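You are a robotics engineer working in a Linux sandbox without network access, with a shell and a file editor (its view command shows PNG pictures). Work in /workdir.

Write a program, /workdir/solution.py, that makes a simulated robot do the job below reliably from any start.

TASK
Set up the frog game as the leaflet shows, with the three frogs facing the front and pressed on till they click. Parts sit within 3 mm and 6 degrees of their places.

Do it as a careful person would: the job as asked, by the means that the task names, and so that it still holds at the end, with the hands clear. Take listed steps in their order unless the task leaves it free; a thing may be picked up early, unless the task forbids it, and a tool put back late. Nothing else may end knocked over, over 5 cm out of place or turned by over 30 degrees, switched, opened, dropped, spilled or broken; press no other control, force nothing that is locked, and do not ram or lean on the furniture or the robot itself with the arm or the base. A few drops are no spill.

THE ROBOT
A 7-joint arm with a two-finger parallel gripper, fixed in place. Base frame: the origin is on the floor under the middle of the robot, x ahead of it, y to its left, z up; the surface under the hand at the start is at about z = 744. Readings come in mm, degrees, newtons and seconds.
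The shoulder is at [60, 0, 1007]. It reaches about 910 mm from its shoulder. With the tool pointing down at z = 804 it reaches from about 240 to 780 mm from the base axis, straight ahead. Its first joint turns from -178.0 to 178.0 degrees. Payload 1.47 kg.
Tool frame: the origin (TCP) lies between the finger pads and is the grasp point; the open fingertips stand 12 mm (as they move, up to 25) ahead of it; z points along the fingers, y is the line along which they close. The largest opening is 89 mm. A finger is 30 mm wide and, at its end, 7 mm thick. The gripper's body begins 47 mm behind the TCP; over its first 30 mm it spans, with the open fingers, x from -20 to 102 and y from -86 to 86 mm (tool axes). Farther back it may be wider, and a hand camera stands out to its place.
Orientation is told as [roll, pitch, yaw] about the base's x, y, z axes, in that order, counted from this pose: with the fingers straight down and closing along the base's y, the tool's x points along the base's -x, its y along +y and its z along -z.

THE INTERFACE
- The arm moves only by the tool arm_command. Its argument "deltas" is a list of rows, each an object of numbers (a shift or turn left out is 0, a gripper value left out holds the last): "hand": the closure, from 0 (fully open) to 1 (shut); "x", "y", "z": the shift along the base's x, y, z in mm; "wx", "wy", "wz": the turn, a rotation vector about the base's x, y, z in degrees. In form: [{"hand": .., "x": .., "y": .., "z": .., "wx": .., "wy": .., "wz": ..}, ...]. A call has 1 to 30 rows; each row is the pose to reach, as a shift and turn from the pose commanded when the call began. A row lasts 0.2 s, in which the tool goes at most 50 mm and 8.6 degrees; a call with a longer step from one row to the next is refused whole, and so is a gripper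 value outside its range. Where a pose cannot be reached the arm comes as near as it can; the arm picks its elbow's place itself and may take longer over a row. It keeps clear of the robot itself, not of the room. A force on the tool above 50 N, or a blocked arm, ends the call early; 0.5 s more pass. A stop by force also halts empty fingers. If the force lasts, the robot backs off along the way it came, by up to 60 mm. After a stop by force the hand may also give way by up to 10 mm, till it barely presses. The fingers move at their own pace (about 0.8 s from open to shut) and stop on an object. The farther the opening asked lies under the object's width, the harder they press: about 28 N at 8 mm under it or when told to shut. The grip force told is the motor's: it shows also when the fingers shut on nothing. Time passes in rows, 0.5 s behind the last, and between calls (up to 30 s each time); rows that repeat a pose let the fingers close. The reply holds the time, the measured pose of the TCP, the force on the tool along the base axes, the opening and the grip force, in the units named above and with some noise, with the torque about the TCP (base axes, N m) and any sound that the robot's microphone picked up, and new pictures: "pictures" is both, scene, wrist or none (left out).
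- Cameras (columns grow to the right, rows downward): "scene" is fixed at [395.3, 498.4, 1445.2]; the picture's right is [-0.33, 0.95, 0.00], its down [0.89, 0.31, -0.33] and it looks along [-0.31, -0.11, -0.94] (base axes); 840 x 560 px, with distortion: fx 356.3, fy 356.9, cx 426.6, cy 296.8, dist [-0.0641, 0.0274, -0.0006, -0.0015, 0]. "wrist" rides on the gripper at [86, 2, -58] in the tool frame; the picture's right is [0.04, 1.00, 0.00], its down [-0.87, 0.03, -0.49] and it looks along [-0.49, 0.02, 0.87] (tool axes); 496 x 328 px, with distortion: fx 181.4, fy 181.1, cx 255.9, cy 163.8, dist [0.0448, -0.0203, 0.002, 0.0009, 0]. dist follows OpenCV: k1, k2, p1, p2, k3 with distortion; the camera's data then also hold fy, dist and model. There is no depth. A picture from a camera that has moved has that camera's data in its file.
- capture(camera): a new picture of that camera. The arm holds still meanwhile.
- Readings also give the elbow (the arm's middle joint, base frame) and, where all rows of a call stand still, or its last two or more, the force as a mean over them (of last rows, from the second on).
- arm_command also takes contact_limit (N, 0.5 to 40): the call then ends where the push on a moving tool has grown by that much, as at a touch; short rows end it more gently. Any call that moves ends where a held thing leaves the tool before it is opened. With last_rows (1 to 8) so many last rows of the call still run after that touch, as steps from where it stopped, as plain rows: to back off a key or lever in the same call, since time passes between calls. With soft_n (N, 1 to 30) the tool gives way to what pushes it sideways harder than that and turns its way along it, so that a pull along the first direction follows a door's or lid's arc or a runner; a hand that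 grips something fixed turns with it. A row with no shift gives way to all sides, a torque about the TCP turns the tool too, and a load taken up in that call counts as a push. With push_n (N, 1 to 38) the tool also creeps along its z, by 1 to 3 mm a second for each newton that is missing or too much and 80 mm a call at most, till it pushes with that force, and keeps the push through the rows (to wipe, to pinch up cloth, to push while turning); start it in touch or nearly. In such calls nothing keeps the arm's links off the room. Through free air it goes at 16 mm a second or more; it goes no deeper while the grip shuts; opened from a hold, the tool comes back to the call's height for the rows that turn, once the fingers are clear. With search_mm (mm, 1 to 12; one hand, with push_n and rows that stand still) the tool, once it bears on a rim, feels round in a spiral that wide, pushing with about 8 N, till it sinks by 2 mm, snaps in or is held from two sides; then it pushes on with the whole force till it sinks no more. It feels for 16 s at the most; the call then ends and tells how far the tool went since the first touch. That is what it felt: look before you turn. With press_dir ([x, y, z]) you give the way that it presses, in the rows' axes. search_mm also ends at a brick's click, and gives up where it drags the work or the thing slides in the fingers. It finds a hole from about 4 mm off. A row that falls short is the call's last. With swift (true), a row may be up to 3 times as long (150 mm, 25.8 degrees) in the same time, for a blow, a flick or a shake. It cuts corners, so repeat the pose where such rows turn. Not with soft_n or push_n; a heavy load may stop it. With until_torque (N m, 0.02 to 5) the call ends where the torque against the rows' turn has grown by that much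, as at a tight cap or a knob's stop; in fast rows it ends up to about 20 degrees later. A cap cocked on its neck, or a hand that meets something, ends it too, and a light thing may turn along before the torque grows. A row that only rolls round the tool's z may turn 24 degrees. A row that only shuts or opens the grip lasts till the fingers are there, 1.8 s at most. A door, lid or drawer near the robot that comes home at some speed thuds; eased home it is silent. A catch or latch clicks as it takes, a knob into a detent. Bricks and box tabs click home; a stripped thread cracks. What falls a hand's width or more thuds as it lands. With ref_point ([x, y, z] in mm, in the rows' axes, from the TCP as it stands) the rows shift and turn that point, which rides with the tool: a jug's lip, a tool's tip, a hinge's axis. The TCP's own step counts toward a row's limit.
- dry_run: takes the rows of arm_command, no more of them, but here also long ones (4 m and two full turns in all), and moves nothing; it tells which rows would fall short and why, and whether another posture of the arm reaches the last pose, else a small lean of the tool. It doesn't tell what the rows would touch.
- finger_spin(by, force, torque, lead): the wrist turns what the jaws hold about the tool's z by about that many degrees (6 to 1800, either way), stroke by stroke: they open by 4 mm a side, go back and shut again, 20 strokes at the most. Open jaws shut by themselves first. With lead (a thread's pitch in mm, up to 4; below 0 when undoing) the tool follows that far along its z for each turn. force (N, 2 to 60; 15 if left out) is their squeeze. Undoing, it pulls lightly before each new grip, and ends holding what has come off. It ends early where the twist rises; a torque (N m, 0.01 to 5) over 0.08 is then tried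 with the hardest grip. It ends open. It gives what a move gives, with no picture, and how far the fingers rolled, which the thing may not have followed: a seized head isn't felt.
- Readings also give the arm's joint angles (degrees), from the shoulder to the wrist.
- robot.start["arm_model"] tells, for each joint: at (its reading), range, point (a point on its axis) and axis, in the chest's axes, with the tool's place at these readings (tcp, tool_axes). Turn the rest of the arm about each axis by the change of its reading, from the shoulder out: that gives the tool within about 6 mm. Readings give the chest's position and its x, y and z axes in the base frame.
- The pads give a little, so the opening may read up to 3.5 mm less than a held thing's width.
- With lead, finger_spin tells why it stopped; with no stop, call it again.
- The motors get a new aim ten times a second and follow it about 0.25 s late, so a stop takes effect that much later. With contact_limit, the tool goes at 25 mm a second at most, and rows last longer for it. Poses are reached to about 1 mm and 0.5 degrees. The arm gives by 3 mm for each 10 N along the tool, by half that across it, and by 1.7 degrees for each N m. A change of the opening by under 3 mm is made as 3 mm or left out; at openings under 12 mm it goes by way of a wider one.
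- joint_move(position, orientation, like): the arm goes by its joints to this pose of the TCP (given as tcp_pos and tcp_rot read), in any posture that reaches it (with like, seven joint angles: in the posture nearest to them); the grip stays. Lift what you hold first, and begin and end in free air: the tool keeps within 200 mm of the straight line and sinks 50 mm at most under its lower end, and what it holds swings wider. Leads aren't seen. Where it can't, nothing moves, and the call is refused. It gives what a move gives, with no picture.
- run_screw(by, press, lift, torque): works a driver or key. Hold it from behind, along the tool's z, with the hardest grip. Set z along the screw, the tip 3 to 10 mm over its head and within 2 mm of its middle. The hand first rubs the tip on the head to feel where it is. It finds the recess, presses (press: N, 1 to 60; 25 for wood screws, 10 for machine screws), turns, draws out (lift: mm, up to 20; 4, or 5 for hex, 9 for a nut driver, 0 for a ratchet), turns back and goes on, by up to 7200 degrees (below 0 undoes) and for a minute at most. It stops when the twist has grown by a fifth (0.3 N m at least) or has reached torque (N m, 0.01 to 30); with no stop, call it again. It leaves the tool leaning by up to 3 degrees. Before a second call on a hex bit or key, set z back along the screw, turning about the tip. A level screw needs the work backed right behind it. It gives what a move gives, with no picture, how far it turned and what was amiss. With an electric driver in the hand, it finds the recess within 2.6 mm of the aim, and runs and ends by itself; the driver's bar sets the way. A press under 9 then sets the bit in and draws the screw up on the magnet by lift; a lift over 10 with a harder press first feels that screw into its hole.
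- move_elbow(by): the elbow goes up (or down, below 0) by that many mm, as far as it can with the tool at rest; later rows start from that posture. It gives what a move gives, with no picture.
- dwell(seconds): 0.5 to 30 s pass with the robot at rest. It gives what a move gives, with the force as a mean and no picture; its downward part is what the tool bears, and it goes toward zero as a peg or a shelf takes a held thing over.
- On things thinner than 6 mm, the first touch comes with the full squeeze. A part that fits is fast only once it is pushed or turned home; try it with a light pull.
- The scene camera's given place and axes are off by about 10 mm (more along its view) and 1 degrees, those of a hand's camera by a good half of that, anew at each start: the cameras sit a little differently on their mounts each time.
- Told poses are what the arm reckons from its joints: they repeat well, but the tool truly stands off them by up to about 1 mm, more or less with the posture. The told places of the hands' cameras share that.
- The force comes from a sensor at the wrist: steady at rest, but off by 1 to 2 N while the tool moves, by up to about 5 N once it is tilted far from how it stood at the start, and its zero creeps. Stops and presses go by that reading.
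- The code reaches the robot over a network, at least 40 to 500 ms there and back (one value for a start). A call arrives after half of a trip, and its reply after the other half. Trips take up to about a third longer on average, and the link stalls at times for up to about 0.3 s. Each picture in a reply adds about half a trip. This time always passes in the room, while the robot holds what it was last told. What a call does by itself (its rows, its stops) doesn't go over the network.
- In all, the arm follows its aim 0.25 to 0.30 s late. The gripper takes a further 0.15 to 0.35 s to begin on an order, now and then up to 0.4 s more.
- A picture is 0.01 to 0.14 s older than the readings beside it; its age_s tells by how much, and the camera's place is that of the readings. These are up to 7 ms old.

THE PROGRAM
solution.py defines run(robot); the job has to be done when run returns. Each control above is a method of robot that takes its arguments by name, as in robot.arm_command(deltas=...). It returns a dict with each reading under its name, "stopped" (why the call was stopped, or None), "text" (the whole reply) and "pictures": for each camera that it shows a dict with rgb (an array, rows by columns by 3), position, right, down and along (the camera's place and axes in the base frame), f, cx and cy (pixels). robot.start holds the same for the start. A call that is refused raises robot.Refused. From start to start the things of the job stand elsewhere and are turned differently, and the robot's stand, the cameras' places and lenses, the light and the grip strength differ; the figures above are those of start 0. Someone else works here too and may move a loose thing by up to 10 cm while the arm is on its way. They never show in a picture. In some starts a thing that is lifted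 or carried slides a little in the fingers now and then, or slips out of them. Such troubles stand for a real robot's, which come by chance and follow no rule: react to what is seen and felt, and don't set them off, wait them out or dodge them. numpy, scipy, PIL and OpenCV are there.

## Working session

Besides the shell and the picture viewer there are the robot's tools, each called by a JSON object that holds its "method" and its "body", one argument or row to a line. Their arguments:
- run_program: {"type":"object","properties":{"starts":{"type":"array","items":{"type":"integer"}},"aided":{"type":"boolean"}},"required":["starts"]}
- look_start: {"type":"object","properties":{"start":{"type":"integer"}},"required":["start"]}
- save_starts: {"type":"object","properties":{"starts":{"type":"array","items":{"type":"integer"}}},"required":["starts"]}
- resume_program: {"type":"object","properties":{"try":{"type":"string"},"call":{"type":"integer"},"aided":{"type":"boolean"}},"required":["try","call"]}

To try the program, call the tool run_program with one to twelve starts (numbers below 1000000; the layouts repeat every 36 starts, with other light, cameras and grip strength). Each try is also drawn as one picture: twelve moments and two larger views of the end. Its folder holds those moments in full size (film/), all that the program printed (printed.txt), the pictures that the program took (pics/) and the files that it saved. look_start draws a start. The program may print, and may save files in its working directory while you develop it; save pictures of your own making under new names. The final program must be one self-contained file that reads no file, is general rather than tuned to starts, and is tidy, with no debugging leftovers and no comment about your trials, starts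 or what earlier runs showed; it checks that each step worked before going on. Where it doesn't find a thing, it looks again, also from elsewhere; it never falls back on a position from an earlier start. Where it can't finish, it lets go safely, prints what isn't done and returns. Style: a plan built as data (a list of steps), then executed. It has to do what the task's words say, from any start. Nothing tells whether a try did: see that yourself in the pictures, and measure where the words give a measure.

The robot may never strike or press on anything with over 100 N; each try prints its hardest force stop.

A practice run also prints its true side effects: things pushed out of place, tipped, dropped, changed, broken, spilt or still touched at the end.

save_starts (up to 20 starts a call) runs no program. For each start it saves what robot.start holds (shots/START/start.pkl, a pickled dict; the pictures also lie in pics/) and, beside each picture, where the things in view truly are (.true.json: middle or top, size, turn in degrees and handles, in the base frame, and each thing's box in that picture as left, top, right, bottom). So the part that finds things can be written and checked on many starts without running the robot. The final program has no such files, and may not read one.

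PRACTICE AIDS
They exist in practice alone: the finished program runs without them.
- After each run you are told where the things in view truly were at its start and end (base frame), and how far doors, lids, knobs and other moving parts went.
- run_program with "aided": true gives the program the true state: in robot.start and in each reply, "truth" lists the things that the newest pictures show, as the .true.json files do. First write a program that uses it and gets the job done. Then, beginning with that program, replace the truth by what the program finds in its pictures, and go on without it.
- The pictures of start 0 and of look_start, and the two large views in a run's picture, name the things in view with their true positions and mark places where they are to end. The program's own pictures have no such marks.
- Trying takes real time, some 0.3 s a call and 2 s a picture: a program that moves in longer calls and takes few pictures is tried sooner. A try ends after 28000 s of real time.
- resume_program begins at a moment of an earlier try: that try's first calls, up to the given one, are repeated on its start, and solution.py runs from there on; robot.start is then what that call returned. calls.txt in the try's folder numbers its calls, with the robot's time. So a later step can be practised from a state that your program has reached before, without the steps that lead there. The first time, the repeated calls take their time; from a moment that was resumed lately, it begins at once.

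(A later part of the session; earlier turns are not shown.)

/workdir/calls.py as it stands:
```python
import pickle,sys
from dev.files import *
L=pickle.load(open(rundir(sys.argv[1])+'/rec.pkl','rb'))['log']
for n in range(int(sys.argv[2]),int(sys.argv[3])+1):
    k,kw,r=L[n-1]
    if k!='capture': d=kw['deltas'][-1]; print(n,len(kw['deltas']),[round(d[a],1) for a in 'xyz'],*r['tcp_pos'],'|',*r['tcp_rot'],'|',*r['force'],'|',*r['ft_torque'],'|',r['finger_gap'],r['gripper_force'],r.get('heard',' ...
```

{"method": "resume_program", "body": {
  "try": "034_start1114",
  "call": 157,
  "aided": true
}}

```text
start 1114: the program ran to its end; ended at 1024 s after 204 calls; force stops 0; side effects: none; picture: runs/036_start1114/film.png
truly, at the start (base frame, mm): yellow back board middle [177.0, 587.0, 813.0], turned -152.0 degrees; blue side board middle [152.0, 639.0, 793.0], turned 28.0 degrees; blue side board middle [125.0, 690.0, 793.0], turned 28.0 degrees; red paddle wheel middle [654.0, 316.0, 757.0], turned 27.0 degrees; white arch middle [493.0, 117.0, 779.0], turned 153.0 degrees; white arch middle [515.0, 159.0, 779.0], turned 153.0 degrees; gold throwing ring middle [491.0, -14.0, 747.0], turned 6.0 degrees; gold throwing ring middle [303.0, 168.0, 747.0], turned -106.0 degrees; silver throwing ring middle [398.0, 104.0, 747.0], turned 133.0 degrees; silver throwing ring middle [215.0, 251.0, 747.0], turned 89.0 degrees; large gold frog middle [555.0, 273.0, 766.0], turned -42.0 degrees; small green frog middle [620.0, 183.0, 760.0], turned -133.0 degrees; small green frog middle [711.0, 211.0, 760.0], turned 87.0 degrees; arch holder middle [504.0, 138.0, 752.0], turned -27.0 degrees; frog game base middle [329.0, 383.0, 795.0],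 turned -33.0 degrees
truly, at the end (base frame, mm): yellow back board middle [177.0, 587.0, 813.0], turned -152.0 degrees; blue side board middle [152.0, 639.0, 793.0], turned 28.0 degrees; blue side board middle [125.0, 690.0, 793.0], turned 28.0 degrees; red paddle wheel middle [654.0, 316.0, 757.0], turned 27.0 degrees; white arch middle [493.0, 117.0, 779.0], turned 153.0 degrees; white arch middle [515.0, 159.0, 779.0], turned 153.0 degrees; gold throwing ring middle [491.0, -14.0, 747.0], turned 6.0 degrees; gold throwing ring middle [303.0, 168.0, 747.0], turned -106.0 degrees; silver throwing ring middle [398.0, 104.0, 747.0], turned 133.0 degrees; silver throwing ring middle [215.0, 251.0, 747.0], turned 89.0 degrees; large gold frog middle [555.0, 273.0, 766.0], turned -42.0 degrees; small green frog middle [425.0, 381.0, 837.0], turned -32.0 degrees; small green frog middle [288.0, 470.0, 837.0], turned -33.0 degrees; frog game base middle [329.0, 383.0, 795.0], turned -33.0 degrees; arch holder middle [504.0, 138.0, 752.0], turned -27.0 degrees
green frog on the right: the green frog does not come to sit in its place
green frog on the right: it slipped out of the fingers
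The game is set up.
```

```bash
cd /workdir && awk '/== green/{f=1} f' runs/036_start1114/dev.txt | grep -E "pick cost|hunt|TROUBLE|follow_up|let go|DRAG|HOLD" | sed 's/  */ /g;s/green frog//' | cut -c1-110 | head -30; python3 calls.py 035/1079 63 66 | cut -c1-140
```

```text
[39] refit/follow_up  [ 0.4 -0.8 0.9 -0. -0.1 -0.1] 0.50 <err [-0.9 -0.8] top1.9 y0.0 t136/136>
[39] hunt  [554. 229. 759.] yaw-35 up[ 0. -0.7 -0.7] 0.63 <err [-1.1 -1.7] top-1.5 y0.0 t136/136>
[39] pick cost 15.0 lean 1>1 axis x final False width 34.6 gap 48.6
[49] let go: off [-0.2 3.6 2.7 -0.1 -0.3 -0.1] F [-0.4 -0.2 0.1]
[55] refit/follow_up  [-0.1 -0.5 0.7 0. 0. 0.1] 0.25 <err [-0.5 -0.8] top2.5 y0.0 t136/136>
[55] hunt  [631. -17. 762.] yaw-61 up[-0. -0.7 -0.7] 0.33 <err [-0.1 -0.6] top2.0 y0.0 t136/136>
[55] pick cost 14.6 lean 1>1 axis x final False width 34.6 gap 48.6
[65] HOLD True [ 0. 2.4 -0.2 -0.4 0. 0. ] <err [-1.2 -0.7] top0.3 y0.0 t137/135>
[66] let go: off [0.6 1.6 2.1 0.2 0.1 0.1] F [-0.9 -0.1 2.9]
[72] refit/follow_up  [ 0.5 -0.9 1.2 0. 0. 0.1] 0.29 <err [-0.6 -0. ] top2.4 y0.0 t136/136>
[72] hunt  [631. -17. 762.] yaw-61 up[-0. -0.7 -0.7] 0.41 <err [-0.9 -0.3] top1.6 y0.0 t136/136>
[72] pick cost 14.6 lean 1>1 axis x final False width 34.6 gap 48.6
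[82] let go: off [0.8 0.9 1.5 0.2 0.1 0.4] F [-0.5 0. 0.9]
[88] refit/follow_up  [ 0.2 -1.1 1.2 0. -0. 0. ] 0.27 <err [0.4 0.3] top2.5 y0.0 t136/136>
[88] hunt  [631. -17. 762.] yaw-60 up[-0. -0.7 -0.7] 0.29 <err [ 0.6 -0. ] top2.0 y0.0 t136/136>
[88] pick cost 14.6 lean 1>1 axis x final False width 34.6 gap 48.6
[97] HOLD True [-0. 2.1 0.8 -0.2 0. 0. ] <err [-1.1 0. ] top-0.4 y0.0 t136/135>
[98] let go: off [ 0.1 1.3 2. -0.1 0.1 -0.2] F [-0.3 0.1 0.7]
[104] refit/follow_up  [-0.1 -0.3 0.5 0. -0.1 -0. ] 0.23 <err [-0.7 0. ] top2.5 y0.0 t136/136>
[104] hunt  [630. -18. 762.] yaw-60 up[-0. -0.7 -0.7] 0.30 <err [-0.3 -0.5] top1.9 y0.0 t136/136>
[104] pick cost 14.6 lean 1>1 axis x final False width 34.6 gap 48.6
[113] HOLD True [ 0.3 1.7 0.9 -0.2 0. 0. ] <err [-1.4 -1.6] top-0.6 y0.0 t136/135>
[114] let go: off [ 0.5 1.5 1.8 -0. 0.1 -0.1] F [-0.4 -0.6 2.7]
[120] refit/follow_up  [ 0.5 -0.4 0.5 0. -0. -0. ] 0.25 <err [-1.4 -1.7] top2.5 y0.0 t136/136>
[120] hunt  [630. -17. 762.] yaw-60 up[ 0. -0.7 -0.7] 0.31 <err [-1.1 -1.7] top1.8 y0.0 t136/136>
[120] TROUBLE the  does not come to sit in its place
[127] refit/follow_up  [-0.7 0.2 -0. 0. -0.1 -0.1] 0.36 <err [-1.6 -1.2] top1.7 y0.0 t136/136>
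[127] hunt  [630. -17. 762.] yaw-59 up[-0. -0.7 -0.7] 0.35 <err [-1.4 -1.2] top2.1 y0.0 t136/136>
[127] pick cost 13.0 lean 31>69 axis x final False width 34.0 gap 48.0
[137] let go: off [ 0.9 -0.1 0.6 -0. -0. 0. ] F [-0.3 0. 0.7]
63 3 [11.3, 20.2, -38.6] 562.6 -47.0 766.1 | -0.3 -30.9 61.2 | -1.3 1.1 0.6 | -0.18 -0.15 -0.12 | 47.7 0.1 
64 1 [0.0, 0.0, 0.0] 562.2 -46.7 766.1 | 0.0 -30.9 61.0 | -1.2 1.3 0.8 | -0.24 -0.1 -0.11 | 34.0 28.5 
65 2 [0.0, 0.0, 20.0] 562.3 -46.5 786.2 | 0.0 -30.9 61.0 | -1.2 1.2 -0.2 | -0.19 -0.12 -0.11 | 34.0 27.6 
66 30 [30.8, -60.5, 70.9] 575.3 -53.1 870.2 | -14.5 -32.5 95.6 | -1.3 1.5 0.9 | -0.24 -0.14 -0.13 | 21.6 0.1 thud
```

```bash
cd /workdir && wc -l src/*.py && cat build.sh && cat src/20_shapes.py
```

```text
   28 src/00_head.py
   90 src/10_geometry.py
  245 src/20_shapes.py
  126 src/30_arm.py
  302 src/40_vision.py
  240 src/50_scene.py
  314 src/60_planner.py
  379 src/70_game.py
   27 src/80_plan.py
   37 src/90_run.py
 1788 total
#!/bin/sh
# build.sh [dev [extra python for the hooks]]
cd /workdir; cat src/*.py > solution.py
if [ "$1" = dev ]; then { echo "HOOKS=r'''"; cat dev/hooks.py; echo "DROP=[]"; echo "$2"; cat dev/drops.py; echo "'''"; cat dev/wrap.py; } >> solution.py; fi
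python3 -c "exec(open('solution.py').read())" && wc -l solution.py
# ---------------------------------------------------------------- shapes, at nominal size; the front is -y

@dataclass
class Face:
    """Two opposite sides of a part that the fingers can close on."""
    axis: np.ndarray
    width: float
    patches: list  # sets of points, midway between the sides; the pads should cover some of each
    cost: float = 0


@dataclass(eq=False)
class Shape:
    name: str
    colour: str
    centre: np.ndarray                         # of its mass
    pieces: list                               # convex point sets that make up the outline
    blocks: np.ndarray                         # (low, high) corners of the boxes that enclose it
    faces: list = field(default_factory=list)
    rests: tuple = ((0, 0, -1),)               # the directions that can point down when it lies still
    likenesses: tuple = (np.eye(3),)           # turns that leave it the same
    raised: float = 0                          # the height of its origin when it stands upright
    holder: str = ""                           # what it waits in
    berths: tuple = ()                         # the slots of that holder in which it can be set down
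    brim: tuple = (0, 0, 0)                    # x, z and slope of its top edge, where it is taken when it lies flat
    slots: tuple = ()                          # where along y it takes other things
    saddle: float = 0                          # the height at which the fingertips bear when it is pressed on
    spins: bool = False                        # whether it turns freely about x in its place

    def __post_init__(self):
        self.centre, self.blocks = np.array(self.centre, float), np.array(self.blocks, float)
        self.points, self.corners = np.vstack(self.pieces), np.vstack([box(*block) for block in self.blocks])
        self.radius = np.linalg.norm(self.points - self.centre, axis=1).max()

    def scaled(self, k):
        return replace(self, centre=self.centre * k, pieces=[p * k for p in self.pieces], blocks=self.blocks * k,
                       faces=[replace(face, width=face.width * k, patches=[p * k for p in face.patches]) for face in self.faces],
                       raised=self.raised * k, brim=np.multiply(self.brim, (k, k, 1)), slots=np.multiply(self.slots, k), saddle=self.saddle * k)

    def alike(self, where):
        return [where @ pose(rot=rot) for rot in self.likenesses]

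    def resting(self, downs=None):
        """Its poses at rest on the plane z = 0, with the centre over the origin."""
        for down in map(unit, downs or self.rests):
            upright = down[2] < -0.999
            rot = np.eye(3) if upright else turn(unit(np.cross(Z, down)), np.degrees(np.arccos(-down[2])))
            yield pose(np.r_[-(rot @ self.centre)[:2], self.raised if upright else -(self.points @ rot[2]).min()], rot)


def patch(xs, ys, zs):
    """A grid of points; each argument is one value or a (first, last, count) range."""
    return np.stack(np.meshgrid(*(np.linspace(*a) if np.ndim(a) else float(a) for a in (xs, ys, zs))), -1).reshape(-1, 3)


def plate(outline):
    """A piece of 8 mm board that stands in the x-z plane."""
    return np.array([(x, y, z) for x, z in outline for y in (-4, 4)], float)


def tabs(offset, width):
    return [Face(X, width, [patch(x, (-3.5, 3.5, 8), (-TAB, -2, 7))], 3) for x in (-offset, offset)]


def tab_blocks(offset, width):
    return [((x - width / 2, -4, -TAB), (x + width / 2, 4, 0)) for x in (-offset, offset)]


def frog(name, colour, k, width, depth):
    body = [ellipsoid((0, 2.6, 16), (17, 22.4, 14.4), -32.5), ellipsoid((0, -15.4, 23.9), (15.4, 15.4, 5.3), -7),
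            ellipsoid((0, -7.8, 37.6), (15.9, 18.2, 5.7), -43.3)]
    for side in (-1, 1):
        body += [ellipsoid((15.9 * side, 10.8, 9.9), (8, 13.8, 8.9)),
                 ellipsoid((14 * side, -13.7, 11.4), (3, 4.6, 12.4), corners=60),
                 ellipsoid((9.9 * side, -4.2, 42), (4.9, 4.9, 4.9), corners=60)]
    x, y = width / 2, depth / 2
    flanks = Face(X, 48 * k, [patch(0, (-14, 16, 12), (1, 11, 5)), patch(0, (8 * k, 14 * k, 4), (12 + 7 * k, 12 + 13 * k, 4))])
    toes = Face(X, width, [patch(0, (3 - y, -3, 7), (1, 11, 5))], 3)
    jut = np.degrees((30.4 * k - y) / (9 + 25 * k))
    lip_and_heel = Face(turn(X, jut) @ Y, depth + 1, [p @ turn(X, -jut) + 7.5 * Z for p in (
        patch((-9, 9, 10), 0, (-3, 4, 5)), patch((-3, 3, 4), 0, (1.5 + 25 * k, 7.5 + 25 * k, 4)))], 3)
    crown_and_sole = Face(Z, 12 + 51 * k, [patch((-5, 5, 5), (-18 * k - 4, -18 * k + 10, 6), 6 + 25.5 * k)], 3)
    return Shape(name, colour, (0, 0, 3 + 18 * k), [box((-x, -y, 0), (x, y, 12))] + [p * k + 12 * Z for p in body],
                 [((-24 * k, -y, 0), (24 * k, y, 12 + 19 * k)), ((-17 * k, -31 * k, 12), (17 * k, 20 * k, 12 + 32 * k)),
                  ((-16 * k, -22 * k, 12), (16 * k, 8 * k, 12 + 51 * k))],
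                 [flanks, toes, lip_and_heel, crown_and_sole],
                 ((0, 0, -1), (1, 0, 0.02), (-1, 0, 0.02), (0, 1, 0.16), (0, -1, -0.1), (0, 0.69, 0.72),
                  (0.98, -0.08, 0.18), (-0.98, -0.08, 0.18)), saddle=12 + 21 * k)


def arch():
    angles = np.radians(np.arange(0, 181, 15))
    bow = [plate([(r * np.cos(a), 14.4 + r * np.sin(a)) for r in (22, 34) for a in pair]) for pair in zip(angles, angles[1:])]
    legs = [box((x - 6, -4, 0), (x + 6, 4, 14.4)) for x in (-28, 28)]
    return Shape("arch", "pale", (0, 0, 24), legs + bow, [((-34, -4, -TAB), (34, 4, 48.4))],
                 [Face(Y, 8, [patch((-13, 13, 8), 0, (28, 48, 8))]), Face(X, 68, [patch(0, (-3.5, 3.5, 8), (0, 20, 8))], 4)],
                 (*UPRIGHT_OR_FLAT, (0, 0.001, 1)), EITHER_WAY, TAB, "arch holder", (0, 1), (0, 48.4, 0))


def ring(name, colour):
    rims = [disc(0, 0, radius, z, 16) for radius in (7.6, 15.2) for z in (7.5, 9.7)]
    return Shape(name, colour, (0, 0, 5), [np.vstack([rim[[i - 1, i]] for rim in rims]) for i in range(16)],
                 [((-14.5, -14.5, 0), (14.5, 14.5, 10))], [Face(Y, 31, [patch((-5, 5, 5), 0, (1, 10, 10))])],
                 likenesses=tuple(turn(Z, a) for a in range(0, 360, 15)))


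def holder(name, x, y, slots):
    corners = (-x, -y, 0), (x, y, HOLDER)
    return Shape(name, "maple", (0, 0, HOLDER / 2), [box(*corners)], [corners], likenesses=EITHER_WAY, slots=slots)


DECK = 70    # height of the base's top, which is its origin
HOLDER = 20  # height of the two holders
TAB = 14     # length of the tabs under the boards and arches
BACK_TOP = [(0, 115), (25, 114.5), (50, 113), (75, 110.3), (100, 106), (125, 99.6), (140, 93), (150, 85)]

UPRIGHT_OR_FLAT = ((0, 0, -1), (0, 1, 0), (0, -1, 0))
EITHER_WAY = (np.eye(3), turn(Z, 180))

SMALL_FROG = frog("green frog", "green", 0.72, 34, 38.2)
LARGE_FROG = frog("gold frog", "gold", 1, 46.4, 52.4)
WHEEL = Shape("paddle wheel", "red", (0, 0, 0), [box((-19, -18, -1.6), (19, 18, 1.6)) @ turn(X, a) for a in (45, -45)],
              [((-19, -14, -14), (19, 14, 14)), ((-31, -2.5, -2.5), (31, 2.5, 2.5))],
              [Face(Y, 27.7, [patch((-13, 13, 8), 0, (-13.5, 12, 14))]), Face(X, 62, [patch(0, (-6, 6, 4), (-6, 6, 4))], 2.5)],
              likenesses=tuple(rot @ turn(X, a) for a in range(0, 360, 90) for rot in EITHER_WAY), raised=13.9, spins=True)
ARCH = arch()
GOLD_RING = ring("gold ring", "gold")
SILVER_RING = ring("silver ring", "pale")
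BACK_BOARD = Shape("back board", "gold", (0, 0, 54), [plate([(-150, 18), (150, 18)] + BACK_TOP + [(-x, z) for x, z in BACK_TOP[1:]])],
                   [((-150, -4, 0), (150, 4, 102)), ((-115, -4, 0), (115, 4, 115))] + tab_blocks(90, 40),
                   [Face(Y, 8, [patch((-13, 13, 8), 0, (70, 100, 10))])] + tabs(90, 40),
                   UPRIGHT_OR_FLAT, EITHER_WAY, TAB, "board holder", brim=(0, 115, 0))
SIDE_BOARD = Shape("side board", "blue", (12, 0, 29), [plate([(-82, 0), (82, 0), (82, 75), (58, 75), (-82, 29.5)])],
                   [((x, -4, 0), (82, 4, z)) for x, z in ((-82, 43), (-35, 59), (15, 75))] + tab_blocks(50, 30),
                   [Face(Y, 8, [patch((-6, 20, 8), 0, (26, 52, 10)) + (x, 0, x / 3)], abs(x) / 20) for x in (0, -22, -44, 30)]
                   + tabs(50, 30) + [Face(Z, 60, [patch((-12, 12, 9), (-3.5, 3.5, 8), 30)], 5)],
                   UPRIGHT_OR_FLAT, raised=TAB, holder="board holder", berths=(1,), brim=(8, 58.7, 18))
ARCH_HOLDER = holder("arch holder", 45, 42, (-24, 24))
BOARD_HOLDER = holder("board holder", 125, 78, (-58, 0, 58))
LEAFLET = Shape("leaflet", "pale", (0, 0, 40), [box((-200, 0, 0), (200, 1, 306))], [((-205, -3, 0), (205, 140, 311))],
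                rests=((0, 0.57, -0.82),))

PEGS = [(-82, 52), (0, 48), (82, 52)]
POSTS = [(-112, -94), (112, -94)]
HOLES = ([rect(x, 102, 40.8, 8.8) for x in (-90, 90)] + [rect(x, y, 8.8, 30.8) for x in (-146, 146) for y in (-40, 60)]
         + [disc(x, y, 18.1) for x, y in ((-75, -25), (0, -40), (75, -25))]
         + [rect(x, -25, 8.8, 8.8) for x in (-103, -47, 47, 103)])
LABELS = [rect(x, y, 34.4, 16.4) for x, y in ((-60, -59.2), (0, -84.2), (60, -59.2))]
BASE = Shape("base", "wood", (0, 0, 0), [rect(0, 0, 320, 229.6)] + HOLES + LABELS,
             [((-160, -115, -DECK), (160, 115, 0))] + [((x - 6, y - 6, 0), (x + 6, y + 6, 36)) for x, y in POSTS]
             + [((x - 3, -49, 0), (x + 3, -31, 36)) for x in (-24, 24)]
             + [((x - 5, y - 5, 0), (x + 5, y + 5, 10)) for x, y in PEGS])
TRIMMINGS = replace(BASE, pieces=LABELS + [box(*block) for block in BASE.blocks[1:]])
BODY = replace(BASE, pieces=[box(*BASE.blocks[0])])

ROUGH_TABLE = 744                            # its height, until it is measured
CAMERA = np.array([88.0, 0, -58])            # about where the hand camera sits on the tool
GAZE = np.array([-0.42, 0, 0.907])           # a line of sight that passes over the fingers
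OPEN = 89
HAND = [((-22, -53, -77), (22, 53, -46)), ((-40, -58, -150), (40, 58, -75)), ((-58, -22, -120), (-25, 22, -76)),
        ((-47, -65, -200), (47, 65, -150)), ((-60, -60, -300), (60, 60, -200)),
        ((58, -28, -90), (119, 28, -39)), ((30, -13, -133), (83, 13, -70))]


def fingertip(gap):
    """How far the fingertips stand ahead of the TCP; they swing on 55 mm links."""
    return np.sqrt(55 ** 2 - (gap / 2 - 9) ** 2) - 30


def hand_blocks(gap, shut=None):
    """Boxes round the gripper in the tool frame, covering the fingers' way from `gap` down to `shut`."""
    shut = gap if shut is None else shut
    inner, half, tip, root = shut / 2, gap / 2, fingertip(np.clip(18, shut, gap)), fingertip(gap)
    side = np.array([((-12.5, inner, root - 4), (12.5, half + 7, tip)), ((-15.5, inner, root - 40), (15.5, half + 7, tip - 3)),
                     ((-12, inner + 3, root - 52), (12, half + 15, tip - 18)),
                     ((-14, inner + 3, root - 68), (14, half + 34, tip - 45)), ((-14, 15, -76), (14, max(half + 42, 62), tip - 58))])
    return np.vstack([side, side * (1, -1, 1), HAND])


def solids(where, blocks):
    """Oriented boxes as (centres, axes, half sizes); `where` may be one pose or a stack of them."""
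    rot = where[..., None, :3, :3]
    centres = (rot @ blocks.mean(1)[..., None])[..., 0] + where[..., None, :3, 3]
    halves = np.abs(blocks[:, 1] - blocks[:, 0]) / 2
    return centres, np.broadcast_to(rot, centres.shape + (3,)), np.broadcast_to(halves, centres.shape)


def joined(groups):
    return tuple(np.concatenate(column) for column in zip(*groups))


def lowest(boxes):
    centres, axes, halves = boxes
    return (centres[..., 2] - (np.abs(axes[..., 2, :]) * halves).sum(-1)).min(-1)


def clearance(moving, fixed, enough=30.0):
    """For each stack entry of `moving`, a lower bound on its distance from `fixed`, by separating axes."""
    out = np.full(len(moving[0]), enough)
    local = np.einsum("pmfi,fij->pmfj", moving[0][:, :, None] - fixed[0], fixed[1], optimize=True)
    rough = np.linalg.norm(np.maximum(np.abs(local) - fixed[2], 0), axis=-1) - np.linalg.norm(moving[2], axis=-1)[..., None]
    p, m, f = np.nonzero(rough < enough)
    if len(p):
        a, b = moving[1][p, m].swapaxes(1, 2), fixed[1][f].swapaxes(1, 2)
        axes = np.concatenate([a, b, np.cross(a[:, :, None], b[:, None]).reshape(-1, 9, 3)], 1)
        axes /= np.linalg.norm(axes, axis=-1, keepdims=True) + 1e-9
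        gaps = (np.abs(axes @ (moving[0][p, m] - fixed[0][f])[..., None]) - np.abs(axes @ moving[1][p, m]) @ moving[2][p, m, :, None]
                - np.abs(axes @ fixed[1][f]) @ fixed[2][f, :, None])[..., 0]
        np.minimum.at(out, p, np.where(np.linalg.norm(axes, axis=-1) > 0.5, gaps, -np.inf).max(1))
    return out


def hidden(eye, points, fixed):
    """Which points have a box on their line of sight, clearly in front of them."""
    centres, axes, halves = fixed
    lengths = np.linalg.norm(points - eye, axis=1)
    rays = (points - eye) / lengths[:, None]
    r, f = np.nonzero(np.maximum(rays @ (centres - eye).T, 0) ** 2 >= ((centres - eye) ** 2 - halves ** 2).sum(1))
    slope = 1 / (np.einsum("ni,nij->nj", rays[r], axes[f]) + 1e-9)
    middle, extent = np.einsum("fi,fij->fj", centres - eye, axes)[f] * slope, halves[f] * np.abs(slope)
    enter, leave = (middle - extent).max(1), (middle + extent).min(1)
    return np.bincount(r[(enter < leave) & (enter > 0) & (enter < lengths[r] - 3)], minlength=len(points)) > 0


@dataclass(eq=False)
class Thing:
    shape: Shape
    pose: np.ndarray

    @property
    def centre(self):
        return apply(self.pose, self.shape.centre)

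    @property
    def solids(self):
        return solids(self.pose, self.shape.blocks)

    @property
    def slots(self):
        return [self.pose @ pose((0, y, self.shape.blocks[0, 1, 2])) for y in self.shape.slots]

    def is_under(self, points):
        return (np.abs(apply(inverse(self.pose), points)[..., :2]) < self.shape.blocks[0, 1, :2]).all(-1)
```

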